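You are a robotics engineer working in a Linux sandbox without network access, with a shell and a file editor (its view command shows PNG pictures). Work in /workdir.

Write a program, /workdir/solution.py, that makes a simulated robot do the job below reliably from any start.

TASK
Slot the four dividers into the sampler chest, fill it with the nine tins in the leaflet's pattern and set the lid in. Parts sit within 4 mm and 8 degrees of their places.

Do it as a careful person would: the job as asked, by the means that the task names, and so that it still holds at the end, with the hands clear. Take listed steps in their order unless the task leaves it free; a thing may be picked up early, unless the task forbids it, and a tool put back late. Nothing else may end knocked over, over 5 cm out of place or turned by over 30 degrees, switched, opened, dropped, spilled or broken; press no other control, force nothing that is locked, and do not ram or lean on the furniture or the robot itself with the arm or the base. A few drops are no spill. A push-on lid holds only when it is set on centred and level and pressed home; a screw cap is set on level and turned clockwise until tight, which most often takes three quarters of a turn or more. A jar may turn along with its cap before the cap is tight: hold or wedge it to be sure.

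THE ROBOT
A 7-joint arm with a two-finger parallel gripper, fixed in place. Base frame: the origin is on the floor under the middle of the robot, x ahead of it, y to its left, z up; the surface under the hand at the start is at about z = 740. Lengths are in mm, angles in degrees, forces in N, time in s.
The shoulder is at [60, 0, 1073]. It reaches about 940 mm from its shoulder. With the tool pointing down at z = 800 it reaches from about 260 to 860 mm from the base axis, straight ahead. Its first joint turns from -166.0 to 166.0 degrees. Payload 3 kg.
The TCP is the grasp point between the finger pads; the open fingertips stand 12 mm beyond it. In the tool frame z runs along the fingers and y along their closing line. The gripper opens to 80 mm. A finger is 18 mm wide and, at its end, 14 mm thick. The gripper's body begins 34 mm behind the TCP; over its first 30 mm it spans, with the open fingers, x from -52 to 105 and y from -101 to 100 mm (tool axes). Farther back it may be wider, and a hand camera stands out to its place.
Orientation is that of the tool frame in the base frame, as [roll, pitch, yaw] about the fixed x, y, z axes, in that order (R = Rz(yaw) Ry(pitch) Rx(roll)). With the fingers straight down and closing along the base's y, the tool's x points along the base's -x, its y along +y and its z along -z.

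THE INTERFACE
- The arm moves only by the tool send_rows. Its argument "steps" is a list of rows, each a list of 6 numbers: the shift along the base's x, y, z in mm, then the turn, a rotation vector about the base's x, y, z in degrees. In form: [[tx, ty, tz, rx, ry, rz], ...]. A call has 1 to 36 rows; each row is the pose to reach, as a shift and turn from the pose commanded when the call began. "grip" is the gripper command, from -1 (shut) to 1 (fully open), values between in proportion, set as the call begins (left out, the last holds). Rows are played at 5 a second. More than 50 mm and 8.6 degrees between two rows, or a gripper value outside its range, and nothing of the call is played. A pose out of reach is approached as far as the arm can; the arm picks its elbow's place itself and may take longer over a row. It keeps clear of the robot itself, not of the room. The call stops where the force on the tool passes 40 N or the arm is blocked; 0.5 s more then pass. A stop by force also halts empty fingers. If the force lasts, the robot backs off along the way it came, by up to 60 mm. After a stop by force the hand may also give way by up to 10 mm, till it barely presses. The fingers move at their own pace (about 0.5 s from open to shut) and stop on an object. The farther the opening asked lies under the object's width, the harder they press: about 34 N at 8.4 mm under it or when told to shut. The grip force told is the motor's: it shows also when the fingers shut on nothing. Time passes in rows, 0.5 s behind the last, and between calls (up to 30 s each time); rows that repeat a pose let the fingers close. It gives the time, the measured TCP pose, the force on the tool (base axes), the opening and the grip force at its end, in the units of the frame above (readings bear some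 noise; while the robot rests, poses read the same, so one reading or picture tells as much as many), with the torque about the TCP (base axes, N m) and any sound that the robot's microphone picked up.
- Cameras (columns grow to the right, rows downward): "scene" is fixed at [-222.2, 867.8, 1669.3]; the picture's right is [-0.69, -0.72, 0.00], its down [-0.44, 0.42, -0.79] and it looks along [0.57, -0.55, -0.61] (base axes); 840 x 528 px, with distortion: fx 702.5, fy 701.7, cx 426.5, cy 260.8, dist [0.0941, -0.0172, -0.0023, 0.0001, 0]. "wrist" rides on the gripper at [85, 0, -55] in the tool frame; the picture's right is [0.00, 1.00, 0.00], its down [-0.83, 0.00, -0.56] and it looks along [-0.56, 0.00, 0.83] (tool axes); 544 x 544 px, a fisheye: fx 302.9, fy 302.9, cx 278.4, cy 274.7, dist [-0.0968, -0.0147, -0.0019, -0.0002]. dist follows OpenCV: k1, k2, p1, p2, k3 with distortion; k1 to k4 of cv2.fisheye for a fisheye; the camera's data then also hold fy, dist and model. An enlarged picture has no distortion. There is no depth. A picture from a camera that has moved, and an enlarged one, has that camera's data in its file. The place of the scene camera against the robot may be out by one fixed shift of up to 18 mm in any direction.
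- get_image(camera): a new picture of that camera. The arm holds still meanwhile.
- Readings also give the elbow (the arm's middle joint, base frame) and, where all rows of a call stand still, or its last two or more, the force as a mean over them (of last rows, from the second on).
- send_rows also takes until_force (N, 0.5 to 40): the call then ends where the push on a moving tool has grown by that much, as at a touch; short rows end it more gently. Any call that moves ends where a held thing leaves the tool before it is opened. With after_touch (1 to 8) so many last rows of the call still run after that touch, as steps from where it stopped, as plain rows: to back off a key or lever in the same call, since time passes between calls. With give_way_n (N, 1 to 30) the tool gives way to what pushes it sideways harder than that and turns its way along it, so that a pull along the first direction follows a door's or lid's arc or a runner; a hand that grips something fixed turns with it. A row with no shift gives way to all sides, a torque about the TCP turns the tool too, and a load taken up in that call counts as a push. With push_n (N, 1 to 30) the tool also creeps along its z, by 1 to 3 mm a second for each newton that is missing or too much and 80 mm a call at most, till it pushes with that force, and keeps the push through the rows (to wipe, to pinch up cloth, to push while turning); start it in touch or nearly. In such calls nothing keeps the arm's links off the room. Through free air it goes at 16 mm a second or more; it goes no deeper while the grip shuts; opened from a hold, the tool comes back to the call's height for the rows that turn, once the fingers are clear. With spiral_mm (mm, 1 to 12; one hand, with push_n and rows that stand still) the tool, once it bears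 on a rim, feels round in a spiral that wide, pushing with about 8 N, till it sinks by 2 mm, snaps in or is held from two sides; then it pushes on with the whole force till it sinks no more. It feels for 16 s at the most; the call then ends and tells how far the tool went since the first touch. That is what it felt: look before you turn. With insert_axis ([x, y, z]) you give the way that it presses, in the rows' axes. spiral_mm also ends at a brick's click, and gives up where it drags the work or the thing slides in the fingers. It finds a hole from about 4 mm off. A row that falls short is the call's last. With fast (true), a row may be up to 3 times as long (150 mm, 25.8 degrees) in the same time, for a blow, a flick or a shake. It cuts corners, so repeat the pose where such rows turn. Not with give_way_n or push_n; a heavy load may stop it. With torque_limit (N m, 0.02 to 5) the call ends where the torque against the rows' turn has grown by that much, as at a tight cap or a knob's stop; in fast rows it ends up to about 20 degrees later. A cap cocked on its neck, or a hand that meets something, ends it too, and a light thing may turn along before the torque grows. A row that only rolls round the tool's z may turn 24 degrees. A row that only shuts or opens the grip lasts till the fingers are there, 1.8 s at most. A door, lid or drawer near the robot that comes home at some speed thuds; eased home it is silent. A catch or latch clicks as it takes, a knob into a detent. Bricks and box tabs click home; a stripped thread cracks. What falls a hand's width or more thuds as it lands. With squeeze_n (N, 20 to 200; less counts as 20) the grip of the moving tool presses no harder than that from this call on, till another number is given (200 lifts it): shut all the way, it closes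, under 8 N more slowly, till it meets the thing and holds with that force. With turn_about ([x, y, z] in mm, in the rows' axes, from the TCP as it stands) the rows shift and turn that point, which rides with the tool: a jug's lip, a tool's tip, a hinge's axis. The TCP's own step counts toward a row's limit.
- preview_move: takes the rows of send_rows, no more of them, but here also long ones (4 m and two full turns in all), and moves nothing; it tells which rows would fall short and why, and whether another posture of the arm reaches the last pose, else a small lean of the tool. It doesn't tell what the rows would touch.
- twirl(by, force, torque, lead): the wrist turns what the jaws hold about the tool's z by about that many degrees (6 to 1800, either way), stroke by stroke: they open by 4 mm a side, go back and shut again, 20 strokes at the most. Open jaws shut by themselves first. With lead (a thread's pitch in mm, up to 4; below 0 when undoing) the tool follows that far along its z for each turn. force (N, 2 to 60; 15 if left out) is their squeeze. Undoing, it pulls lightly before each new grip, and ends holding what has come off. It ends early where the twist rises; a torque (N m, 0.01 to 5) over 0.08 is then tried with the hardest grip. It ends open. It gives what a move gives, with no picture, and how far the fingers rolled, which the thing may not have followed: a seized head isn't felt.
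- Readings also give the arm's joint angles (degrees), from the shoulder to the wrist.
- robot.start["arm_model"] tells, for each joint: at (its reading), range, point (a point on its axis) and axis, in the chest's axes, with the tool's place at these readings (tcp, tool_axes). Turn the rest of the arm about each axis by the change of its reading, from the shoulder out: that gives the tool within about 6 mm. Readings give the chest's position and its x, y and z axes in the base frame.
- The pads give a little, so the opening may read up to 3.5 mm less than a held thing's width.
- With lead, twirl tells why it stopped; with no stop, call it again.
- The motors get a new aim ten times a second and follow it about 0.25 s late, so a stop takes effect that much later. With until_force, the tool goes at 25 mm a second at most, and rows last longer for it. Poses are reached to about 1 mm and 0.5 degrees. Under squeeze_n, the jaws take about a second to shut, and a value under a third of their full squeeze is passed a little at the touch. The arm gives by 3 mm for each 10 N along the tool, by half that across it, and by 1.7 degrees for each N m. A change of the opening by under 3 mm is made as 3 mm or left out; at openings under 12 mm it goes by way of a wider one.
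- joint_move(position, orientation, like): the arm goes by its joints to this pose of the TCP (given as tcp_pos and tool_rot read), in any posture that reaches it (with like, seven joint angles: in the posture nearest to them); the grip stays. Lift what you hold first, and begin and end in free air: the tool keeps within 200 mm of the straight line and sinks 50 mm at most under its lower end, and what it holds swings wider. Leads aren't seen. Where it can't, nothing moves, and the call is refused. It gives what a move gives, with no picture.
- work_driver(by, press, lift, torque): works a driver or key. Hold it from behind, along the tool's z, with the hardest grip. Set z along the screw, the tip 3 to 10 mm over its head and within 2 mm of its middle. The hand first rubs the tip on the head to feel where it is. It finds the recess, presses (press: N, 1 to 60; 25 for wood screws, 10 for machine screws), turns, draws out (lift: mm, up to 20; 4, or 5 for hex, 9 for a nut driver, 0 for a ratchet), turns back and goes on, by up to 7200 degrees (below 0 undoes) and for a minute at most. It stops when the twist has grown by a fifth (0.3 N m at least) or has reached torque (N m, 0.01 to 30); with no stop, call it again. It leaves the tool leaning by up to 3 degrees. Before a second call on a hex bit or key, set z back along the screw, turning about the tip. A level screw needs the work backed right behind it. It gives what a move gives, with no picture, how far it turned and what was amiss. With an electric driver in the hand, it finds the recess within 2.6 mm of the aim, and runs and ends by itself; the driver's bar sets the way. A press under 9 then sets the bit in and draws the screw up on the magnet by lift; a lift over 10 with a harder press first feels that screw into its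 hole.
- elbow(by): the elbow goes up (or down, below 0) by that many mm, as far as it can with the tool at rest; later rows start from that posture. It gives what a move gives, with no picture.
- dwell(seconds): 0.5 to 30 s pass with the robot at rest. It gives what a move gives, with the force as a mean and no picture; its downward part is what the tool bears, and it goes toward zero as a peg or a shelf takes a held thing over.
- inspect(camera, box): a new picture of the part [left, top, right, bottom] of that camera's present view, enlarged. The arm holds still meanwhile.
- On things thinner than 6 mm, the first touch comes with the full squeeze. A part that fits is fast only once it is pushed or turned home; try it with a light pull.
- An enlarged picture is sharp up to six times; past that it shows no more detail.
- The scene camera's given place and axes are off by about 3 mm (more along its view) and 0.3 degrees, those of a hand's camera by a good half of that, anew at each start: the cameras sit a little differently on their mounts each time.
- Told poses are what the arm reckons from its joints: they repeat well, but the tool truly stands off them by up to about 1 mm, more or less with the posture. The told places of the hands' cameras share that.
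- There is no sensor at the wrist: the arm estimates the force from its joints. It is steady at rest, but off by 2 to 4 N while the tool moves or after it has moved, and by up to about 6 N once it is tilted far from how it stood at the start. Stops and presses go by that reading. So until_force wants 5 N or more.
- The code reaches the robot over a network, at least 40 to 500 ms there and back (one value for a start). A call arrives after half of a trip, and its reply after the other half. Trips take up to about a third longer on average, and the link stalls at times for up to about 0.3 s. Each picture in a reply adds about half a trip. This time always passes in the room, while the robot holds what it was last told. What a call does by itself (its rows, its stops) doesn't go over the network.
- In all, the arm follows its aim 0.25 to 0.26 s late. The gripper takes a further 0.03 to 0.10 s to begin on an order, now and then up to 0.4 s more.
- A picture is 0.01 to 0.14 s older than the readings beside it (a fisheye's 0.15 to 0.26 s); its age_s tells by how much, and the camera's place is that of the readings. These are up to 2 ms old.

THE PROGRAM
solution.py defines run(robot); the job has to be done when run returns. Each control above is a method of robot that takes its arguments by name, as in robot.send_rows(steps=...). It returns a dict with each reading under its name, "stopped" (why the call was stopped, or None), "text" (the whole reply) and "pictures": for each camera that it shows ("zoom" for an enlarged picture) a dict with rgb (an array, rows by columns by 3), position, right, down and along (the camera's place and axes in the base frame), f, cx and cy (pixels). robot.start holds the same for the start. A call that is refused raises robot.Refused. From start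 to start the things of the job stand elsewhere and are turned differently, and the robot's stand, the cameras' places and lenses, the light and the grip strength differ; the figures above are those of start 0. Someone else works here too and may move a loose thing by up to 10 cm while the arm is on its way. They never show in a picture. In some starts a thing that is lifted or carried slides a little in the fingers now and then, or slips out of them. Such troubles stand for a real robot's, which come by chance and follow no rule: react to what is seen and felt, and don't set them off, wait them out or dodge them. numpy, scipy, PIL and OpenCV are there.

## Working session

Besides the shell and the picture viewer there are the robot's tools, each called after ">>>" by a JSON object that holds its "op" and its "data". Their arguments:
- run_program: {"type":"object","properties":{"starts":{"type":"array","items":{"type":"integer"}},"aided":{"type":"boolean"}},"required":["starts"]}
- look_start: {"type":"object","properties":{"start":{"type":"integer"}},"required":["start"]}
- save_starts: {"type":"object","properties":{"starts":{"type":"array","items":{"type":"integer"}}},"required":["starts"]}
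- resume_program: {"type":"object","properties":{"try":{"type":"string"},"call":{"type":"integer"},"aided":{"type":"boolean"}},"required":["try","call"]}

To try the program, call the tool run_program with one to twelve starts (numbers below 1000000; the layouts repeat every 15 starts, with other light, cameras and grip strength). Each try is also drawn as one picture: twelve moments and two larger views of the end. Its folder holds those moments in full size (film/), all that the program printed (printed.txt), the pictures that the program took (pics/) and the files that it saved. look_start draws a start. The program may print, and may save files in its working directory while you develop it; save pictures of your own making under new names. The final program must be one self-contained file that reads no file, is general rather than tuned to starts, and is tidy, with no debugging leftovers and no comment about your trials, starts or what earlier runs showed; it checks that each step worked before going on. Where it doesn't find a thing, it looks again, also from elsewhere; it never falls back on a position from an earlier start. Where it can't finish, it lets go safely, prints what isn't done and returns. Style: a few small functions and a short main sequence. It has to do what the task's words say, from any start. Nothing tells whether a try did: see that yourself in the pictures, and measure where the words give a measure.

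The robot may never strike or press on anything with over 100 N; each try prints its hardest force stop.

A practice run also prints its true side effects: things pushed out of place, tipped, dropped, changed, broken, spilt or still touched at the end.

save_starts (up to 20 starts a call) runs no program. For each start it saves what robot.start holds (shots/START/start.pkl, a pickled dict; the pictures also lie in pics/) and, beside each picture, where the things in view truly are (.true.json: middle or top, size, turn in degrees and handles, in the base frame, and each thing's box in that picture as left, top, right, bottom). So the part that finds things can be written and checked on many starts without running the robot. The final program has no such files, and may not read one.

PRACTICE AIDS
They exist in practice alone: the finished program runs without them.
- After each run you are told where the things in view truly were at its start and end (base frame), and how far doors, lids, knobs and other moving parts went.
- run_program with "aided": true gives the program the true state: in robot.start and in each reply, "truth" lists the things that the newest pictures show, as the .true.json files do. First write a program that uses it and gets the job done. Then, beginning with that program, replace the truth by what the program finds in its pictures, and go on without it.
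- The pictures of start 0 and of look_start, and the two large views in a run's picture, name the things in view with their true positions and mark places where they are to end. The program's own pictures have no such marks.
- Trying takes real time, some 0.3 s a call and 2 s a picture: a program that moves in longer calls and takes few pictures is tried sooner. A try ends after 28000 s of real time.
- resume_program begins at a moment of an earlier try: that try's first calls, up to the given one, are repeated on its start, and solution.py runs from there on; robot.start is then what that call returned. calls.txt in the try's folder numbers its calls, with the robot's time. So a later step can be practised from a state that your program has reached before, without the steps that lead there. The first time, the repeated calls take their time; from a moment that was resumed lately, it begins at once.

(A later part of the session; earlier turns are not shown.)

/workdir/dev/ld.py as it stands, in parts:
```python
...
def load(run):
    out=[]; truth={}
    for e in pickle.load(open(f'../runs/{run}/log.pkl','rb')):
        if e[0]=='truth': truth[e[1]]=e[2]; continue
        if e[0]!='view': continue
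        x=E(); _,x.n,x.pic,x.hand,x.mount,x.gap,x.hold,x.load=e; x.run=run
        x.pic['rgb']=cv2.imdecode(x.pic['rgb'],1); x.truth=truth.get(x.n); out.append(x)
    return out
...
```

>>> {"op": "run_program", "data": {"starts": [77,107,126,127,128,129,130,132], "aided": true}}

```text
start 77: the program ran to its end; ended at 1225 s after 497 calls; force stops 1, the hardest at 40 N; side effects: none; picture: runs/019_start77/film.png
truly, at the start (base frame, mm): sampler chest middle [408.0, 613.0, 776.0], turned -171.0 degrees; long divider middle [81.0, 659.0, 774.0], turned -43.0 degrees; short divider middle [27.0, 600.0, 774.0], turned -43.0 degrees; long divider middle [108.0, 688.0, 774.0], turned -43.0 degrees; short divider middle [54.0, 630.0, 774.0], turned -43.0 degrees; sampler tin middle [453.0, 274.0, 769.0], turned 6.0 degrees; sampler tin middle [266.0, 474.0, 769.0], turned -119.0 degrees; sampler tin middle [455.0, 412.0, 769.0], turned 171.0 degrees; sampler tin middle [672.0, 217.0, 769.0], turned 176.0 degrees; sampler tin middle [360.0, 255.0, 769.0], turned -116.0 degrees; sampler tin middle [550.0, 164.0, 769.0], turned -176.0 degrees; sampler tin middle [582.0, 317.0, 769.0], turned -61.0 degrees; sampler tin middle [567.0, 467.0, 769.0], turned -40.0 degrees; sampler tin middle [316.0, 356.0, 769.0], turned -139.0 degrees; chest lid middle [262.0, 826.0, 755.0], turned 132.0 degrees
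truly, at the end (base frame, mm): sampler chest middle [424.0, 608.0, 776.0], turned -163.0 degrees; long divider middle [430.0, 586.0, 771.0], turned -164.0 degrees; short divider middle [451.0, 616.0, 771.0], turned 107.0 degrees; long divider middle [417.0, 630.0, 771.0], turned -164.0 degrees; short divider middle [396.0, 600.0, 771.0], turned 107.0 degrees; sampler tin middle [453.0, 274.0, 769.0], turned 6.0 degrees; sampler tin middle [266.0, 474.0, 769.0], turned -119.0 degrees; sampler tin middle [455.0, 412.0, 769.0], turned 171.0 degrees; sampler tin middle [672.0, 217.0, 769.0], turned 176.0 degrees; sampler tin middle [360.0, 255.0, 769.0], turned -116.0 degrees; sampler tin middle [550.0, 164.0, 769.0], turned -176.0 degrees; sampler tin middle [582.0, 317.0, 769.0], turned -61.0 degrees; sampler tin middle [567.0, 467.0, 769.0], turned -40.0 degrees; sampler tin middle [316.0, 356.0, 769.0], turned -139.0 degrees; chest lid middle [262.0, 826.0, 755.0], turned 132.0 degrees; leaflet middle [584.0, 801.0, 873.0], turned -46.0 degrees
long divider: it left the fingers
long divider: it left the fingers
long divider: it does not sit at its height
short divider: it left the fingers
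short divider: it catches on its way in
short divider: it left the fingers
The chest is assembled.

start 107: the program ran to its end; ended at 1426 s after 551 calls; force stops 0; side effects: none; picture: runs/019_start107/film.png
truly, at the start (base frame, mm): sampler chest middle [408.0, 613.0, 776.0], turned -171.0 degrees; long divider middle [81.0, 659.0, 774.0], turned -43.0 degrees; short divider middle [26.0, 600.0, 774.0], turned -43.0 degrees; long divider middle [108.0, 688.0, 774.0], turned -43.0 degrees; short divider middle [54.0, 630.0, 774.0], turned -43.0 degrees; sampler tin middle [453.0, 274.0, 769.0], turned 6.0 degrees; sampler tin middle [266.0, 474.0, 769.0], turned -119.0 degrees; sampler tin middle [455.0, 413.0, 769.0], turned 172.0 degrees; sampler tin middle [672.0, 218.0, 769.0], turned 176.0 degrees; sampler tin middle [360.0, 256.0, 769.0], turned -116.0 degrees; sampler tin middle [550.0, 164.0, 769.0], turned -176.0 degrees; sampler tin middle [582.0, 317.0, 769.0], turned -61.0 degrees; sampler tin middle [566.0, 467.0, 769.0], turned -40.0 degrees; sampler tin middle [316.0, 356.0, 769.0], turned -139.0 degrees; chest lid middle [261.0, 826.0, 755.0], turned 132.0 degrees; divider stand middle [67.0, 644.0, 751.0], turned -43.0 degrees
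truly, at the end (base frame, mm): sampler chest middle [465.0, 467.0, 776.0], turned -135.0 degrees; long divider middle [481.0, 451.0, 771.0], turned -135.0 degrees; short divider middle [485.0, 488.0, 771.0], turned -45.0 degrees; long divider middle [448.0, 484.0, 771.0], turned 45.0 degrees; short divider middle [445.0, 447.0, 771.0], turned -45.0 degrees; sampler tin middle [453.0, 274.0, 769.0], turned 6.0 degrees; sampler tin middle [266.0, 474.0, 769.0], turned -119.0 degrees; sampler tin middle [571.0, 217.0, 769.0], turned -112.0 degrees; sampler tin middle [672.0, 218.0, 769.0], turned 176.0 degrees; sampler tin middle [360.0, 256.0, 769.0], turned -116.0 degrees; sampler tin middle [550.0, 164.0, 769.0], turned -176.0 degrees; sampler tin middle [582.0, 317.0, 769.0], turned -61.0 degrees; sampler tin middle [598.0, 394.0, 769.0], turned -71.0 degrees; sampler tin middle [316.0, 356.0, 769.0], turned -139.0 degrees; chest lid middle [261.0, 826.0, 755.0], turned 132.0 degrees; leaflet middle [583.0, 801.0, 873.0], turned -46.0 degrees
long divider: it left the fingers
long divider: it catches on its way in
long divider: it left the fingers
long divider: it left the fingers
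long divider: something is in the way of putting it down
long divider: it left the fingers
long divider: the chest is not where it stood
short divider: it left the fingers
short divider: it left the fingers
short divider: it left the fingers
The chest is assembled.

start 126: the program ran to its end; ended at 1345 s after 483 calls; force stops 0; side effects: none; picture: runs/019_start126/film.png
truly, at the start (base frame, mm): sampler chest middle [601.0, -383.0, 776.0], turned 123.0 degrees; long divider middle [738.0, -133.0, 774.0], turned -106.0 degrees; short divider middle [661.0, -110.0, 774.0], turned -106.0 degrees; long divider middle [776.0, -144.0, 774.0], turned -106.0 degrees; short divider middle [699.0, -121.0, 774.0], turned -106.0 degrees; sampler tin middle [474.0, -243.0, 769.0], turned -163.0 degrees; sampler tin middle [577.0, -181.0, 769.0], turned -117.0 degrees; sampler tin middle [402.0, -317.0, 769.0], turned -36.0 degrees; sampler tin middle [219.0, -546.0, 769.0], turned 96.0 degrees; sampler tin middle [605.0, -680.0, 769.0], turned 156.0 degrees; sampler tin middle [321.0, -470.0, 769.0], turned 16.0 degrees; sampler tin middle [410.0, -426.0, 769.0], turned -135.0 degrees; sampler tin middle [299.0, -582.0, 769.0], turned -165.0 degrees; sampler tin middle [448.0, -643.0, 769.0], turned -42.0 degrees; chest lid middle [856.0, -280.0, 755.0], turned -44.0 degrees; divider stand middle [718.0, -127.0, 751.0], turned -106.0 degrees
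truly, at the end (base frame, mm): sampler chest middle [602.0, -382.0, 776.0], turned 122.0 degrees; long divider middle [582.0, -395.0, 771.0], turned 123.0 degrees; short divider middle [659.0, -88.0, 774.0], turned -66.0 degrees; long divider middle [622.0, -369.0, 771.0], turned 122.0 degrees; short divider middle [517.0, -395.0, 812.0], turned -148.0 degrees; sampler tin middle [474.0, -243.0, 769.0], turned -163.0 degrees; sampler tin middle [577.0, -181.0, 769.0], turned -117.0 degrees; sampler tin middle [402.0, -317.0, 769.0], turned -36.0 degrees; sampler tin middle [219.0, -546.0, 769.0], turned 96.0 degrees; sampler tin middle [605.0, -680.0, 769.0], turned 156.0 degrees; sampler tin middle [321.0, -470.0, 769.0], turned 16.0 degrees; sampler tin middle [410.0, -426.0, 769.0], turned -135.0 degrees; sampler tin middle [299.0, -582.0, 769.0], turned -165.0 degrees; sampler tin middle [448.0, -643.0, 769.0], turned -42.0 degrees; chest lid middle [935.0, -97.0, 755.0], turned -87.0 degrees
long divider: it left the fingers
short divider: it left the fingers
short divider: it is not to be found
short divider: it is not to be found
Stopped: the short divider could not be put in. Not put in: short divider, short divider

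start 127: the program ran to its end; ended at 170 s after 92 calls; force stops 0; side effects: none; picture: runs/019_start127/film.png
truly, at the start (base frame, mm): sampler chest middle [408.0, 465.0, 776.0], turned -42.0 degrees; long divider middle [200.0, 609.0, 774.0], turned -18.0 degrees; short divider middle [175.0, 533.0, 774.0], turned -18.0 degrees; long divider middle [212.0, 647.0, 774.0], turned -18.0 degrees; short divider middle [187.0, 571.0, 774.0], turned -18.0 degrees; sampler tin middle [551.0, 157.0, 769.0], turned -79.0 degrees; sampler tin middle [432.0, 273.0, 769.0], turned 93.0 degrees; sampler tin middle [652.0, 358.0, 769.0], turned 79.0 degrees; sampler tin middle [285.0, 390.0, 769.0], turned -90.0 degrees; sampler tin middle [607.0, 74.0, 769.0], turned 31.0 degrees; sampler tin middle [575.0, 415.0, 769.0], turned -57.0 degrees; sampler tin middle [637.0, 479.0, 769.0], turned -86.0 degrees; sampler tin middle [668.0, 217.0, 769.0], turned -57.0 degrees; sampler tin middle [537.0, 594.0, 769.0], turned 11.0 degrees; chest lid middle [366.0, 725.0, 755.0], turned -46.0 degrees; divider stand middle [194.0, 590.0, 751.0], turned -18.0 degrees
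truly, at the end (base frame, mm): sampler chest middle [402.0, 457.0, 776.0], turned -39.0 degrees; long divider middle [199.0, 608.0, 774.0], turned -18.0 degrees; short divider middle [175.0, 533.0, 774.0], turned -18.0 degrees; long divider middle [396.0, 487.0, 786.0], turned 93.0 degrees; short divider middle [188.0, 571.0, 774.0], turned -18.0 degrees; sampler tin middle [551.0, 157.0, 769.0], turned -79.0 degrees; sampler tin middle [432.0, 273.0, 769.0], turned 93.0 degrees; sampler tin middle [652.0, 358.0, 769.0], turned 79.0 degrees; sampler tin middle [285.0, 390.0, 769.0], turned -90.0 degrees; sampler tin middle [607.0, 74.0, 769.0], turned 31.0 degrees; sampler tin middle [575.0, 415.0, 769.0], turned -57.0 degrees; sampler tin middle [637.0, 479.0, 769.0], turned -86.0 degrees; sampler tin middle [668.0, 217.0, 769.0], turned -57.0 degrees; sampler tin middle [537.0, 594.0, 769.0], turned 11.0 degrees; chest lid middle [366.0, 725.0, 755.0], turned -46.0 degrees; leaflet middle [678.0, 686.0, 873.0], turned -44.0 degrees
long divider: it left the fingers
long divider: something is in the way of putting it down
long divider: something is in the way of putting it down
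long divider: something is in the way of putting it down
long divider: something is in the way of putting it down
long divider: something is in the way of putting it down
long divider: something is in the way of putting it down
long divider: something is in the way of putting it down
long divider: something is in the way of putting it down
long divider: something is in the way of putting it down
Stopped: it left the fingers. Not put in: long divider, long divider, short divider, short divider

start 128: the program ran to its end; ended at 463 s after 198 calls; force stops 0; side effects: none; picture: runs/019_start128/film.png
truly, at the start (base frame, mm): sampler chest middle [475.0, 570.0, 776.0], turned 177.0 degrees; long divider middle [151.0, 689.0, 774.0], turned -35.0 degrees; short divider middle [105.0, 623.0, 774.0], turned -35.0 degrees; long divider middle [174.0, 721.0, 774.0], turned -35.0 degrees; short divider middle [128.0, 656.0, 774.0], turned -35.0 degrees; sampler tin middle [281.0, 498.0, 769.0], turned 173.0 degrees; sampler tin middle [625.0, 413.0, 769.0], turned 137.0 degrees; sampler tin middle [531.0, 336.0, 769.0], turned 113.0 degrees; sampler tin middle [608.0, 284.0, 769.0], turned 129.0 degrees; sampler tin middle [676.0, 340.0, 769.0], turned 13.0 degrees; sampler tin middle [721.0, 418.0, 769.0], turned -85.0 degrees; sampler tin middle [602.0, 162.0, 769.0], turned 9.0 degrees; sampler tin middle [831.0, 310.0, 769.0], turned 168.0 degrees; sampler tin middle [431.0, 324.0, 769.0], turned 164.0 degrees; chest lid middle [307.0, 833.0, 755.0], turned 72.0 degrees; divider stand middle [139.0, 672.0, 751.0], turned -35.0 degrees
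truly, at the end (base frame, mm): sampler chest middle [515.0, 576.0, 776.0], turned 178.0 degrees; long divider middle [515.0, 553.0, 771.0], turned 178.0 degrees; short divider middle [544.0, 576.0, 771.0], turned -92.0 degrees; long divider middle [516.0, 599.0, 771.0], turned 178.0 degrees; short divider middle [487.0, 577.0, 771.0], turned -92.0 degrees; sampler tin middle [281.0, 498.0, 769.0], turned 173.0 degrees; sampler tin middle [625.0, 413.0, 769.0], turned 137.0 degrees; sampler tin middle [531.0, 336.0, 769.0], turned 113.0 degrees; sampler tin middle [608.0, 284.0, 769.0], turned 129.0 degrees; sampler tin middle [676.0, 340.0, 769.0], turned 13.0 degrees; sampler tin middle [721.0, 418.0, 769.0], turned -85.0 degrees; sampler tin middle [602.0, 162.0, 769.0], turned 9.0 degrees; sampler tin middle [831.0, 310.0, 769.0], turned 168.0 degrees; sampler tin middle [431.0, 324.0, 769.0], turned 164.0 degrees; chest lid middle [307.0, 833.0, 755.0], turned 72.0 degrees; leaflet middle [691.0, 745.0, 873.0], turned -47.0 degrees
long divider: it left the fingers
short divider: it left the fingers
short divider: it left the fingers
The chest is assembled.

start 129: the program ran to its end; ended at 444 s after 178 calls; force stops 0; side effects: none; picture: runs/019_start129/film.png
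truly, at the start (base frame, mm): sampler chest middle [322.0, 634.0, 776.0], turned 143.0 degrees; long divider middle [86.0, 568.0, 774.0], turned -47.0 degrees; short divider middle [28.0, 513.0, 774.0], turned -47.0 degrees; long divider middle [115.0, 596.0, 774.0], turned -47.0 degrees; short divider middle [57.0, 541.0, 774.0], turned -47.0 degrees; sampler tin middle [220.0, 513.0, 769.0], turned 30.0 degrees; sampler tin middle [444.0, 370.0, 769.0], turned -133.0 degrees; sampler tin middle [409.0, 482.0, 769.0], turned -103.0 degrees; sampler tin middle [598.0, 367.0, 769.0], turned 26.0 degrees; sampler tin middle [712.0, 283.0, 769.0], turned -129.0 degrees; sampler tin middle [526.0, 553.0, 769.0], turned -17.0 degrees; sampler tin middle [350.0, 378.0, 769.0], turned -57.0 degrees; sampler tin middle [599.0, 218.0, 769.0], turned 96.0 degrees; sampler tin middle [458.0, 199.0, 769.0], turned -112.0 degrees; chest lid middle [147.0, 839.0, 755.0], turned 37.0 degrees
truly, at the end (base frame, mm): sampler chest middle [410.0, 563.0, 776.0], turned 143.0 degrees; long divider middle [397.0, 544.0, 771.0], turned -37.0 degrees; short divider middle [433.0, 546.0, 771.0], turned -127.0 degrees; long divider middle [424.0, 582.0, 771.0], turned -37.0 degrees; short divider middle [388.0, 580.0, 771.0], turned -127.0 degrees; sampler tin middle [220.0, 513.0, 769.0], turned 30.0 degrees; sampler tin middle [444.0, 363.0, 769.0], turned -139.0 degrees; sampler tin middle [467.0, 424.0, 769.0], turned -154.0 degrees; sampler tin middle [598.0, 367.0, 769.0], turned 26.0 degrees; sampler tin middle [712.0, 283.0, 769.0], turned -129.0 degrees; sampler tin middle [571.0, 510.0, 769.0], turned -19.0 degrees; sampler tin middle [350.0, 378.0, 769.0], turned -57.0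 degrees; sampler tin middle [599.0, 218.0, 769.0], turned 96.0 degrees; sampler tin middle [458.0, 199.0, 769.0], turned -112.0 degrees; chest lid middle [147.0, 839.0, 755.0], turned 37.0 degrees; leaflet middle [584.0, 698.0, 873.0], turned -46.0 degrees
short divider: it left the fingers
short divider: it left the fingers
The chest is assembled.

start 130: the program ran to its end; ended at 239 s after 110 calls; force stops 0; side effects: none; picture: runs/019_start130/film.png
truly, at the start (base frame, mm): sampler chest middle [459.0, 534.0, 776.0], turned -132.0 degrees; long divider middle [168.0, 657.0, 774.0], turned -15.0 degrees; short divider middle [148.0, 580.0, 774.0], turned -15.0 degrees; long divider middle [178.0, 696.0, 774.0], turned -15.0 degrees; short divider middle [158.0, 618.0, 774.0], turned -15.0 degrees; sampler tin middle [599.0, 620.0, 769.0], turned -154.0 degrees; sampler tin middle [716.0, 367.0, 769.0], turned -87.0 degrees; sampler tin middle [781.0, 264.0, 769.0], turned 2.0 degrees; sampler tin middle [498.0, 277.0, 769.0], turned 87.0 degrees; sampler tin middle [357.0, 373.0, 769.0], turned 117.0 degrees; sampler tin middle [577.0, 214.0, 769.0], turned 134.0 degrees; sampler tin middle [611.0, 486.0, 769.0], turned 113.0 degrees; sampler tin middle [676.0, 138.0, 769.0], turned 152.0 degrees; sampler tin middle [428.0, 343.0, 769.0], turned -136.0 degrees; chest lid middle [360.0, 759.0, 755.0], turned -165.0 degrees; divider stand middle [163.0, 638.0, 751.0], turned -15.0 degrees
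truly, at the end (base frame, mm): sampler chest middle [460.0, 534.0, 776.0], turned -132.0 degrees; long divider middle [477.0, 518.0, 771.0], turned -132.0 degrees; short divider middle [478.0, 555.0, 771.0], turned -42.0 degrees; long divider middle [442.0, 549.0, 771.0], turned -132.0 degrees; short divider middle [441.0, 513.0, 771.0], turned -42.0 degrees; sampler tin middle [599.0, 620.0, 769.0], turned -154.0 degrees; sampler tin middle [716.0, 367.0, 769.0], turned -87.0 degrees; sampler tin middle [781.0, 264.0, 769.0], turned 2.0 degrees; sampler tin middle [498.0, 277.0, 769.0], turned 87.0 degrees; sampler tin middle [357.0, 373.0, 769.0], turned 117.0 degrees; sampler tin middle [577.0, 214.0, 769.0], turned 134.0 degrees; sampler tin middle [611.0, 486.0, 769.0], turned 113.0 degrees; sampler tin middle [676.0, 138.0, 769.0], turned 152.0 degrees; sampler tin middle [428.0, 343.0, 769.0], turned -136.0 degrees; chest lid middle [360.0, 759.0, 755.0], turned -165.0 degrees; leaflet middle [692.0, 763.0, 873.0], turned -45.0 degrees
short divider: it left the fingers
The chest is assembled.

start 132: the program ran to its end; ended at 213 s after 111 calls; force stops 0; side effects: none; picture: runs/019_start132/film.png
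truly, at the start (base frame, mm): sampler chest middle [496.0, 517.0, 776.0], turned 122.0 degrees; long divider middle [207.0, 547.0, 774.0], turned -29.0 degrees; short divider middle [168.0, 477.0, 774.0], turned -29.0 degrees; long divider middle [227.0, 582.0, 774.0], turned -29.0 degrees; short divider middle [188.0, 512.0, 774.0], turned -29.0 degrees; sampler tin middle [675.0, 172.0, 769.0], turned 24.0 degrees; sampler tin middle [569.0, 253.0, 769.0], turned 30.0 degrees; sampler tin middle [754.0, 246.0, 769.0], turned 59.0 degrees; sampler tin middle [453.0, 291.0, 769.0], turned 3.0 degrees; sampler tin middle [578.0, 135.0, 769.0], turned -176.0 degrees; sampler tin middle [555.0, 354.0, 769.0], turned 62.0 degrees; sampler tin middle [772.0, 92.0, 769.0], turned -153.0 degrees; sampler tin middle [736.0, 358.0, 769.0], turned -81.0 degrees; sampler tin middle [314.0, 432.0, 769.0], turned -70.0 degrees; chest lid middle [331.0, 737.0, 755.0], turned -109.0 degrees; divider stand middle [198.0, 529.0, 751.0], turned -29.0 degrees
truly, at the end (base frame, mm): sampler chest middle [495.0, 517.0, 776.0], turned 122.0 degrees; long divider middle [475.0, 505.0, 771.0], turned -58.0 degrees; short divider middle [510.0, 493.0, 771.0], turned -148.0 degrees; long divider middle [515.0, 530.0, 771.0], turned -58.0 degrees; short divider middle [480.0, 541.0, 771.0], turned -148.0 degrees; sampler tin middle [675.0, 172.0, 769.0], turned 24.0 degrees; sampler tin middle [569.0, 253.0, 769.0], turned 30.0 degrees; sampler tin middle [754.0, 246.0, 769.0], turned 59.0 degrees; sampler tin middle [453.0, 291.0, 769.0], turned 3.0 degrees; sampler tin middle [578.0, 135.0, 769.0], turned -176.0 degrees; sampler tin middle [555.0, 354.0, 769.0], turned 62.0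 degrees; sampler tin middle [772.0, 92.0, 769.0], turned -153.0 degrees; sampler tin middle [736.0, 358.0, 769.0], turned -81.0 degrees; sampler tin middle [314.0, 432.0, 769.0], turned -70.0 degrees; chest lid middle [331.0, 737.0, 755.0], turned -109.0 degrees; leaflet middle [716.0, 677.0, 873.0], turned -45.0 degrees
long divider: it left the fingers
The chest is assembled.
```

```bash
cd /workdir/dev; python3 ev.py 019_start129 019_start128 019_start127 019_start126 | grep -v '^#.* install' | cut -c1-210
```

```text
===== 019_start129
#57 INJECT [ 98 570 836 -61 -0 -0 ]
#60 track_chest MISHAP it left the fingers | 
#60 lower_into MISHAP it left the fingers | 
#77 FOUND short divider s0.84 l1.74 c [ 71. 561. 764.] tilt 90 | err [0.4 0.3 0.5] tilt 90
#77 pick cost 42 w52 open 70 hold [ 62 -11 26 45 0 90 ] entry [ 40 615 775 119 45 0 ] to [281 740 811 53 -90 5 ]
#103 FOUND short divider s0.75 l0.36 c [265. 717. 811.] tilt 90 | err [-0.1 -0.3 -0.5] tilt 90
#103 pick cost 22 w3 open 36 hold [66 0 26 -0 52 0 ] entry [272 711 878 53 -37 -24] to [ 85 568 748 135 0 0 ]
#140 INJECT [ 27 505 817 -45 0 0 ]
#143 pick_up MISHAP it left the fingers | 
#160 FOUND short divider s0.83 l0.54 c [ 27. 508. 774.] tilt 0 | err [ 0.1 -0.3  0. ] tilt 3
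===== 019_start128
#22 INJECT [174 721 818 -35 0 0 ]
#25 pick_up MISHAP it left the fingers | 
#42 FOUND long divider s0.86 l0.57 c [173. 722. 774.] tilt 0 | err [-0.1 -0.2  0. ] tilt 3
#83 INJECT [157 658 833 -41 0 -0 ]
#86 track_chest MISHAP it left the fingers | 
#86 lower_into MISHAP it left the fingers | 
#103 FOUND short divider s0.89 l2.08 c [187. 681. 764.] tilt 90 | err [-0.6 -0.3  0.5] tilt 90
#103 pick cost 44 w52 open 70 hold [ 46 -11 26 -150 0 -90 ] entry [221 649 775 137 -30 -0 ] to [379 550 811 -93 -90 -5 ]
#107 pick_up MISHAP it left the fingers | 
#125 FOUND short divider s0.87 l1.88 c [194. 673. 764.] tilt 90 | err [-1.1  0.5  0.5] tilt 90
#125 pick cost 44 w52 open 70 hold [-46 4 26 30 0 -90 ] entry [228 640 767 137 -30 -0 ] to [377 550 811 86 90 5 ]
#151 FOUND short divider s0.72 l0.25 c [381. 578. 811.] tilt 90 | err [-0.7 -0.1 -0. ] tilt 90
#151 pick cost 24 w3 open 36 hold [ 46 0 46 180 -45 0 ] entry [391 598 856 117 40 7] to [173 719 748 -35 0 0 ]
===== 019_start127
#23 INJECT [344 536 849 -34 0 0 ]
#26 track_chest MISHAP it left the fingers | 
#26 lower_into MISHAP it left the fingers | 
#59 FOUND long divider s0.41 l0.80 c [361. 557. 805.] tilt 79 | err [ 0.2 -1.4 -8.5] tilt 91
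#59 pick cost 23 w52 open 70 hold [ 56 -12 26 38 0 90 ] entry [404 521 818 -36 35 11] to [337 423 826 138 -90 5 ]
#67 set_down MISHAP something is in the way of putting it down | -> [367.9, 419.8, 956.0] [-179.5, 57.1, 48.8] F [0.0, 0.5, -0.1] gap 50.8 J [ 3 117 -175] stopped in row 7: TOUCH 
#70 set_down MISHAP something is in the way of putting it down | -> [461.2, 372.7, 957.2] [179.8, 47.3, -41.7] F [-0.9, -2.4, -1.6] gap 50.1 J [ 49 74 -135] stopped in row 7: TOUCH 
#70 put_aside MISHAP something is in the way of putting it down | -> [461.2, 372.7, 957.2] [179.8, 47.3, -41.7] F [-0.9, -2.4, -1.6] gap 50.1 J [ 49 74 -135] stopped in row 7: TOUCH 
#73 set_down MISHAP something is in the way of putting it down | -> [461.4, 372.8, 957.0] [179.8, 47.3, -41.7] F [-1.5, -2.4, -0.1] gap 49.9 J [ 48 74 -135] stopped in row 7: TOUCH 
#73 put_aside MISHAP something is in the way of putting it down | -> [461.4, 372.8, 957.0] [179.8, 47.3, -41.7] F [-1.5, -2.4, -0.1] gap 49.9 J [ 48 74 -135] stopped in row 7: TOUCH 
#76 set_down MISHAP something is in the way of putting it down | -> [461.0, 372.0, 956.8] [179.9, 46.7, -41.6] F [-0.1, -3.2, 0.5] gap 49.9 J [ 48 73 -135] stopped in row 8: TOUCH 
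#76 put_aside MISHAP something is in the way of putting it down | -> [461.0, 372.0, 956.8] [179.9, 46.7, -41.6] F [-0.1, -3.2, 0.5] gap 49.9 J [ 48 73 -135] stopped in row 8: TOUCH 
#79 set_down MISHAP something is in the way of putting it down | -> [460.5, 371.5, 956.9] [-179.6, 47.1, -41.8] F [-2.1, -3.6, 0.3] gap 49.9 J [ 49 73 -135] stopped in row 7: TOUCH 
#79 put_aside MISHAP something is in the way of putting it down | -> [460.5, 371.5, 956.9] [-179.6, 47.1, -41.8] F [-2.1, -3.6, 0.3] gap 49.9 J [ 49 73 -135] stopped in row 7: TOUCH 
#82 set_down MISHAP something is in the way of putting it down | -> [461.4, 371.9, 956.4] [-179.6, 47.0, -41.3] F [-1.6, -2.0, -0.1] gap 49.9 J [ 48 73 -135] stopped in row 7: TOUCH 
#82 put_aside MISHAP something is in the way of putting it down | -> [461.4, 371.9, 956.4] [-179.6, 47.0, -41.3] F [-1.6, -2.0, -0.1] gap 49.9 J [ 48 73 -135] stopped in row 7: TOUCH 
#85 set_down MISHAP something is in the way of putting it down | -> [461.3, 372.5, 956.1] [179.7, 47.0, -42.3] F [-0.9, -2.4, -1.7] gap 49.9 J [ 48 73 -134] stopped in row 8: TOUCH 
#85 put_aside MISHAP something is in the way of putting it down | -> [461.3, 372.5, 956.1] [179.7, 47.0, -42.3] F [-0.9, -2.4, -1.7] gap 49.9 J [ 48 73 -134] stopped in row 8: TOUCH 
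#88 set_down MISHAP something is in the way of putting it down | -> [460.7, 372.0, 955.8] [-179.6, 47.1, -41.3] F [0.6, -3.2, -2.0] gap 49.7 J [ 48 73 -135] stopped in row 7: TOUCH 
#88 put_aside MISHAP something is in the way of putting it down | -> [460.7, 372.0, 955.8] [-179.6, 47.1, -41.3] F [0.6, -3.2, -2.0] gap 49.7 J [ 48 73 -135] stopped in row 7: TOUCH 
#91 set_down MISHAP something is in the way of putting it down | -> [460.6, 371.8, 955.2] [179.7, 47.2, -41.9] F [-1.4, -1.7, -1.1] gap 31.1 J [ 48 73 -134] stopped in row 8: TOUCH [('heard', 'thud')]
#91 put_aside MISHAP something is in the way of putting it down | -> [460.6, 371.8, 955.2] [179.7, 47.2, -41.9] F [-1.4, -1.7, -1.1] gap 31.1 J [ 48 73 -134] stopped in row 8: TOUCH [('heard', 'thud')]
===== 019_start126
#23 INJECT [ 742 -225 839 -142 0 -0 ]
#26 track_chest MISHAP it left the fingers | 
#26 lower_into MISHAP it left the fingers | 
#43 FOUND long divider s0.88 l1.86 c [ 751. -272.  747.] tilt 90 | err [-0.3  1.   0.8] tilt 90
#43 pick cost 55 w52 open 70 hold [ -56 -10 26 -168 0 -90 ] entry [ 804 -256 757 16 -12 -0 ] to [ 170 -696 741 180 0 -90 ]
#69 FOUND long divider s0.86 l2.19 c [ 171. -725.  742.] tilt 90 | err [-0.  -0.   0.5] tilt 90
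#69 pick cost 35 w52 open 70 hold [ 56 -12 26 38 0 90 ] entry [ 114 -727 753 -177 38 -0 ] to [ 542 -307 826 32 -90 5 ]
#96 FOUND long divider s0.67 l0.45 c [ 520. -325.  826.] tilt 90 | err [-0.1  0.4  0.3] tilt 90
#96 pick cost 15 w3 open 21 hold [-56 0 46 180 30 0 ] entry [ 506 -341 882 33 -59 6] to [ 775 -145 748 73 0 0 ]
#147 INJECT [ 673 -246 843 -126 -0 0 ]
#150 track_chest MISHAP it left the fingers | 
#150 lower_into MISHAP it left the fingers | 
#167 FOUND short divider s0.91 l1.90 c [ 723. -303.  745.] tilt 81 | err [-0.7  0.7  1.5] tilt 84
#167 drag short divider[ 697 -303 741 -89 0 -81] DRAG cost 59 entry [ 723 -303 761 30 20 0 ] to [ 706 -269 741 -89 0 -90 ]
#188 FOUND short divider s0.90 l1.98 c [ 733. -271.  745.] tilt 84 | err [-0.1  0.6  0.7] tilt 84
#188 drag short divider[ 707 -271 741 -86 2 -83] DRAG cost 69 entry [ 732 -271 760 60 20 0 ] to [ 740 -262 741 -89 0 -90 ]
#209 FOUND short divider s0.90 l1.99 c [ 765. -267.  744.] tilt 84 | err [-0.5  0.3  0.4] tilt 84
#209 drag short divider[ 739 -265 741 88 -0 83] DRAG cost 59 entry [ 765 -266 760 120 20 0 ] to [ 827 -114 741 87 0 90 ]
#230 FOUND short divider s0.98 l2.25 c [ 856. -120.  745.] tilt 82 | err [-0.9 -0.   1.3] tilt 83
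#230 drag short divider[ 830 -122 741 96 -1 82] DRAG cost 38 entry [ 856 -120 761 150 20 0 ] to [812 -91 741 94 0 90 ]
#251 FOUND short divider s0.86 l1.92 c [844. -93. 744.] tilt 85 | err [-0.3  0.4  0. ] tilt 84
#251 drag short divider[817 -94 741 93 0 84] DRAG cost 37 entry [843 -92 759 -60 -20 0 ] to [808 -60 741 94 0 90 ]
#272 FOUND short divider s0.81 l2.04 c [837. -61. 745.] tilt 83 | err [-0.4  1.   0.9] tilt 84
#272 drag short divider[810 -62 741 -87 -2 -83] DRAG cost 38 entry [836 -61 758 30 0 0 ] to [810 -97 741 -85 0 -90 ]
#293 FOUND short divider s0.81 l1.90 c [837. -96. 744.] tilt 84 | err [0.1 0.7 0.4] tilt 84
#293 drag short divider[811 -98 741 91 2 84] DRAG cost 38 entry [837 -96 757 90 0 0 ] to [811 -63 741 94 0 90 ]
#314 FOUND short divider s0.82 l1.91 c [837. -62. 746.] tilt 81 | err [-0.5  0.6  1.8] tilt 84
#314 drag short divider[810 -63 741 -88 -2 -81 ] DRAG cost 38 entry [836 -62 761 150 20 0 ] to [810 -98 741 -86 0 -90 ]
#335 FOUND short divider s0.81 l2.05 c [838. -94. 744.] tilt 84 | err [-0.4  0.5  0.1] tilt 84
#335 drag short divider[811 -96 741 -85 0 -84] DRAG cost 39 entry [837 -94 757 -0 0 0 ] to [811 -61 741 -85 0 -90 ]
#356 FOUND short divider s0.79 l2.07 c [839. -60. 745.] tilt 83 | err [-0.9  0.5  1.4] tilt 84
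#356 drag short divider[813 -61 742 -90 -3 -82] DRAG cost 39 entry [839 -60 758 -90 0 0 ] to [804 -28 741 -86 0 -90 ]
#377 FOUND short divider s0.98 l1.95 c [832. -28. 742.] tilt 90 | err [-0.2  0.5  0.5] tilt 90
#377 pick cost 28 w52 open 70 hold [ 62 11 26 -30 0 -90 ] entry [828 34 753 92 30 0 ] to [ 497 -374 811 122 -90 5 ]
#435 find_again MISHAP it is not to be found | -> [413.6, -603.7, 1206.6] [-180.0, 0.1, 53.0] F [-3.0, -2.2, -0.1] gap 80.0 J [14 95 61] 
#483 find_again MISHAP it is not to be found | -> [427.1, -604.3, 1186.2] [-179.7, -0.1, 54.0] F [-1.3, -1.5, 0.4] gap 80.0 J [31 97 55] 
```

View /tmp/a.png

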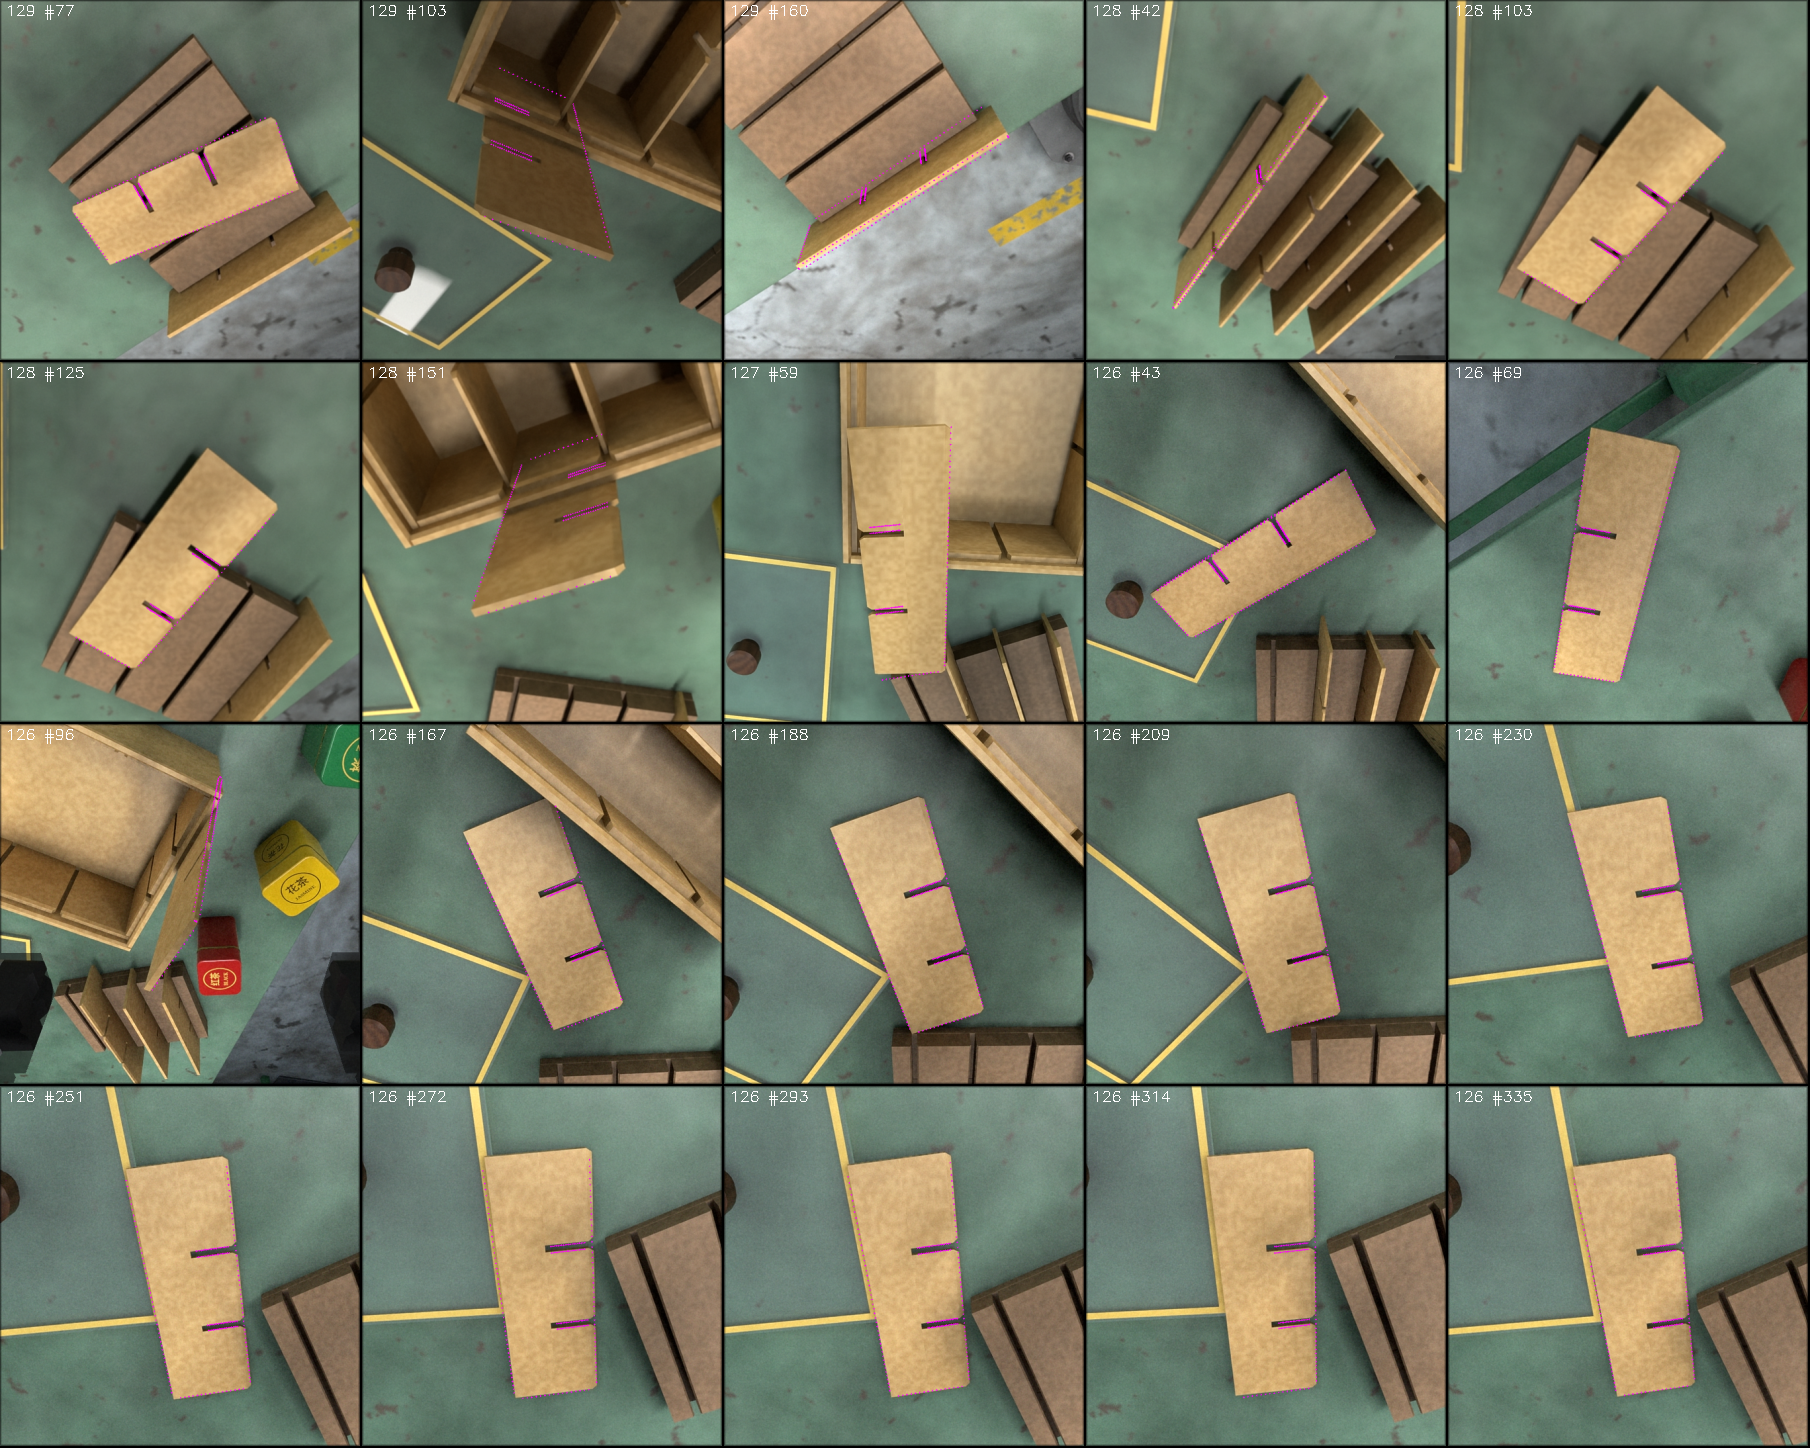

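```bash
cd /workdir/dev; cat > mv.py <<'EOF'
"""when things moved by the truth"""
from ld import *
for run in sys.argv[1:]:
    last={}; print('==',run)
    for x in load(run):
        for t in x.truth or []:
            if t['name'] in ('sampler chest','divider stand','chest lid'):
                c=np.array(t['centre'][:2]); 
                if t['name'] in last and np.linalg.norm(c-last[t['name']][1])>5: print(t['name'],last[t['name']][0],'->',x.n,(c-last[t['name']][1]).round())
                last[t['name']]=x.n,c
EOF
python3 mv.py 019_start129 019_start128 019_start107 019_start77 019_start126; awk '/#103 /,/#118 /' ../runs/019_start129/trace.txt | grep -v 'fit =\|match =\|best_of' | cut -c1-200
```

```text
== 019_start129
sampler chest 103 -> 117 [ 88. -72.]
== 019_start128
sampler chest 151 -> 163 [41.  6.]
== 019_start107
sampler chest 132 -> 139 [ 2. 19.]
sampler chest 245 -> 253 [ 9. -3.]
sampler chest 339 -> 346 [  46. -162.]
== 019_start77
sampler chest 164 -> 171 [-20.  -6.]
sampler chest 171 -> 183 [12.  1.]
divider stand 255 -> 267 [5. 5.]
sampler chest 307 -> 319 [11.  5.]
sampler chest 325 -> 340 [  0. -11.]
divider stand 384 -> 396 [-6.  0.]
sampler chest 478 -> 485 [12.  7.]
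== 019_start126
chest lid 167 -> 174 [ 6. 13.]
chest lid 188 -> 195 [28. -9.]
chest lid 209 -> 216 [ 60. 100.]
divider stand 209 -> 216 [-3. 57.]
chest lid 230 -> 237 [-11.  24.]
chest lid 251 -> 258 [-7. 29.]
chest lid 272 -> 279 [  2. -33.]
chest lid 293 -> 300 [-1. 32.]
chest lid 314 -> 321 [  2. -29.]
chest lid 335 -> 342 [ 2. 31.]
chest lid 356 -> 363 [-6. 28.]
  #103 inspect [184, 169, 352, 393]
    -> short divider[280.51 737.51 811.3   53.11 -89.6    5.59]
pick_up short divider[280.51 737.51 811.3   53.11 -89.6    5.59] MOVE cost 22.4 w3 open 36 hold [66.5  0.  26.  -0.  52.   0. ] entry [272.42 711.65 878.08  53.33 -37.57 -24.41] to [ 85.64 568.58 748.
  #104 t273.7 12rows {'grip': np.float64(-0.09999999999999998)} -> [263.9, 717.5, 936.6] [-150.1, 33.6, -109.1] F [-0.5, -1.4, 0.4] gap 36.4 J [-59  37  63]  
  #105 t276.2 8rows {'until_force': 10} -> [264.3, 718.0, 901.0] [-150.1, 33.6, -109.2] F [-0.4, -0.3, 0.8] gap 36.4 J [-62  35  66]  
  #106 t278.4 6rows {'until_force': 10} -> [272.1, 711.5, 878.1] [-150.1, 33.6, -108.7] F [-1.1, -0.9, 1.1] gap 36.4 J [-64  32  68]  
  #107 t279.8 1rows {'grip': -1.0} -> [272.2, 711.6, 878.4] [-150.1, 33.6, -108.8] F [-0.8, -0.5, 1.2] gap 2.7 J [-64  32  68]  
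  #108 t281.9 6rows {} -> [272.1, 711.6, 959.2] [-150.1, 33.6, -108.7] F [0.1, -0.6, 1.0] gap 2.7 J [-59  37  60]  
set_down [ 85.64 568.58 748.   135.1    0.     0.  ]
  #109 t286.5 18rows {} -> [38.6, 615.6, 858.4] [179.7, -52.0, -44.6] F [-1.3, 1.3, 1.3] gap 2.7 J [-38 108 -24]  
  #110 t291.8 23rows {'until_force': 10} -> [38.0, 616.0, 787.7] [179.7, -52.0, -44.7] F [-1.3, 0.3, 1.1] gap 2.7 J [-39 104 -22] stopped in row 21: TOUCH 
  #111 t298.5 2rows {'push_n': 10, 'spiral_mm': 4, 'insert_axis': [0, 0, -1]} -> [35.9, 611.9, 772.7] [179.9, -53.3, -45.4] F [-1.6, 0.7, 0.5] gap 2.7 J [-38 105 -21] stopped in row 2: it sank and bea
PROBE time: 298.5 | tcp_pos: [35.9, 611.9, 772.7] | tool_rot: [179.9, -53.3, -45.4] | wrist_force: [-1.6, 0.7, 0.5] | mean force: [-1.25, 0.19, 6.84] | torque: [0.13, 0.03, 0.19] | finger_gap: 2.7 | g
  #112 t299.6 1rows {} -> [35.9, 611.6, 775.7] [179.9, -53.3, -45.4] F [-1.3, 1.1, -0.8] gap 2.7 J [-38 105 -21]  
  #113 t301.0 1rows {'grip': -0.6575} -> [35.9, 611.6, 775.7] [179.9, -53.3, -45.4] F [-1.2, 1.2, -0.7] gap 13.8 J [-38 105 -21]  
  #114 t302.3 2rows {} -> [35.8, 611.8, 800.1] [179.9, -53.3, -45.4] F [-3.1, 1.3, -0.8] gap 13.8 J [-38 106 -22]  
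  #115 t304.1 4rows {} -> [36.1, 611.5, 853.7] [179.9, -53.3, -45.4] F [-1.9, 0.4, 0.3] gap 13.8 J [-38 109 -23]  
locate short divider[ 85.64 568.58 748.   135.1    0.     0.  ] 135.10
  #116 t306.9 9rows {'grip': 1} -> [70.0, 584.5, 852.5] [-179.9, -0.2, -44.7] F [0.6, 0.8, -0.7] gap 80.1 J [-24  38 -29]  
  #117 get_image 
    -> short divider[ 87.85 558.59 748.   134.72   0.     0.  ]
pick_up short divider[ 87.85 558.59 748.   134.72   0.     0.  ] MOVE cost 2.0 w3 open 21 hold [ 0.  0. 44. -0.  0.  0.] entry [ 87.85 558.59 792.   134.72   0.     0.  ] to [298.43 651.29 745.    53.
  #118 t309.1 2rows {'grip': np.float64(-0.475)} -> [87.9, 558.3, 843.9] [-179.8, -0.2, -45.2] F [-0.1, 0.8, -0.2] gap 20.7 J [-24  34 -30]  
```

```bash
cd /workdir; cp solution.py /tmp/inj_sol.py; cat > solution.py <<'EOF'
def run(robot):
    r = robot.get_image(camera="scene")
    print([(t["name"], t["centre"]) for t in r.get("truth", []) if "chest" in t["name"]])
EOF
sed -n '100,112p' runs/019_start129/calls.txt | cut -c1-150; awk '/#339 /,/#346 /' runs/019_start107/trace.txt | grep -v 'fit =\|match =\|best_of' | cut -c1-220;  awk '/#151 /,/#163 /' runs/019_start128/trace.txt | grep -v 'fit =\|match =\|best_of' | cut -c1-200
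```

```text
100 261.7 s send_rows
101 262.2 s inspect
102 266.0 s send_rows
103 266.4 s inspect
104 273.7 s send_rows
105 276.2 s send_rows
106 278.4 s send_rows
107 279.8 s send_rows
108 281.9 s send_rows
109 286.5 s send_rows
110 291.8 s send_rows
111 298.5 s send_rows
112 299.6 s send_rows
  #339 inspect [175, 168, 317, 428]
    -> long divider[400.   703.52 826.52   6.47 -90.31   5.58]
pick_up long divider[400.   703.52 826.52   6.47 -90.31   5.58] MOVE cost 11.4 w3 open 36 hold [56.4  0.  47.  -0.  38.   0. ] entry [353.61 692.77 882.39   6.29 -52.34 -24.42] to [ 421.92  604.9   745.   -173.25    0.  
  #340 t909.0 10rows {'grip': np.float64(-0.09999999999999998)} -> [352.4, 702.9, 990.8] [-143.5, 46.2, -145.4] F [1.1, 2.2, 0.3] gap 36.4 J [-30  64  73]  
  #341 t913.2 17rows {'until_force': 10} -> [352.2, 702.4, 904.1] [-143.4, 46.2, -145.4] F [0.9, 1.0, 0.2] gap 36.4 J [-28  59  78]  
  #342 t915.0 5rows {'until_force': 10} -> [352.9, 692.4, 882.9] [-143.4, 46.3, -145.4] F [0.8, 1.5, 0.4] gap 36.4 J [-29  57  80]  
  #343 t916.2 1rows {'grip': -1.0} -> [352.9, 692.4, 882.9] [-143.4, 46.2, -145.4] F [0.6, 2.2, -0.1] gap 3.1 J [-29  57  80]  
  #344 t918.2 6rows {} -> [353.2, 692.8, 963.0] [-143.4, 46.2, -145.4] F [0.6, 0.8, -0.8] gap 3.1 J [-30  60  75]  
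lower_into [  0.   -23.25   5.   180.     0.     0.  ]
track_chest -173.21
  #345 t924.4 27rows {} -> [379.5, 606.9, 908.3] [-180.0, -0.1, 6.6] F [-0.6, 0.2, -0.6] gap 3.1 J [ -30   56 -106]  
  #346 get_image 
  #151 inspect [196, 180, 362, 382]
    -> short divider[379.86 551.92 810.95 -93.24 -89.94  -8.44]
pick_up short divider[379.86 551.92 810.95 -93.24 -89.94  -8.44] MOVE cost 24.9 w3 open 36 hold [ 46.62   0.    46.85 180.   -45.     0.  ] entry [391.92 598.8  856.73 117.03  40.7    7.27] to [173.18
  #152 t375.1 20rows {'grip': np.float64(-0.09999999999999998)} -> [394.9, 600.0, 913.5] [170.0, -40.6, -56.5] F [2.1, -0.4, -1.5] gap 36.5 J [-41 110 -47]  
  #153 t377.1 7rows {'until_force': 10} -> [395.2, 600.3, 881.3] [170.3, -40.2, -56.8] F [4.0, 0.6, -1.3] gap 36.5 J [-40 106 -45]  
  #154 t378.7 5rows {'until_force': 10} -> [392.0, 598.9, 857.1] [170.4, -40.1, -56.8] F [2.1, 0.9, 0.7] gap 36.5 J [-40 104 -43]  
  #155 t379.7 1rows {'grip': -1.0} -> [391.4, 600.1, 862.1] [170.3, -40.0, -56.8] F [0.9, 3.0, 6.0] gap 3.0 J [-40 105 -44]  
  #156 t381.7 7rows {} -> [392.2, 598.9, 952.2] [170.3, -40.1, -56.8] F [2.1, 0.2, -2.9] gap 3.0 J [-39 112 -48]  
set_down [173.18 719.79 748.   -35.69   0.     0.  ]
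  #157 t385.1 14rows {} -> [215.1, 688.9, 883.2] [-179.7, 45.0, -35.5] F [2.7, 1.1, 0.8] gap 3.0 J [ -8  32 -79]  
  #158 t390.4 23rows {'until_force': 10} -> [215.1, 688.9, 796.0] [179.9, 45.2, -35.8] F [0.0, -0.9, 8.3] gap 3.0 J [-10  29 -83]  
  #159 t391.8 1rows {'grip': -0.65} -> [215.2, 688.7, 796.0] [179.9, 45.2, -35.8] F [1.4, 0.5, 0.2] gap 14.1 J [-10  29 -83]  
  #160 t392.8 2rows {} -> [214.9, 688.7, 817.7] [179.9, 45.2, -35.9] F [2.2, 0.5, -2.2] gap 14.1 J [-10  29 -82]  
  #161 t394.4 5rows {} -> [214.6, 688.3, 882.6] [179.9, 45.2, -35.8] F [2.3, 0.8, -3.0] gap 14.1 J [ -8  33 -79]  
locate short divider[173.18 719.79 748.   -35.69   0.     0.  ] 144.31
  #162 t396.6 8rows {'grip': 1} -> [155.3, 733.2, 852.3] [-180.0, -0.2, -35.5] F [1.5, 0.3, -1.7] gap 79.8 J [-28  58 -48]  
  #163 get_image 
```

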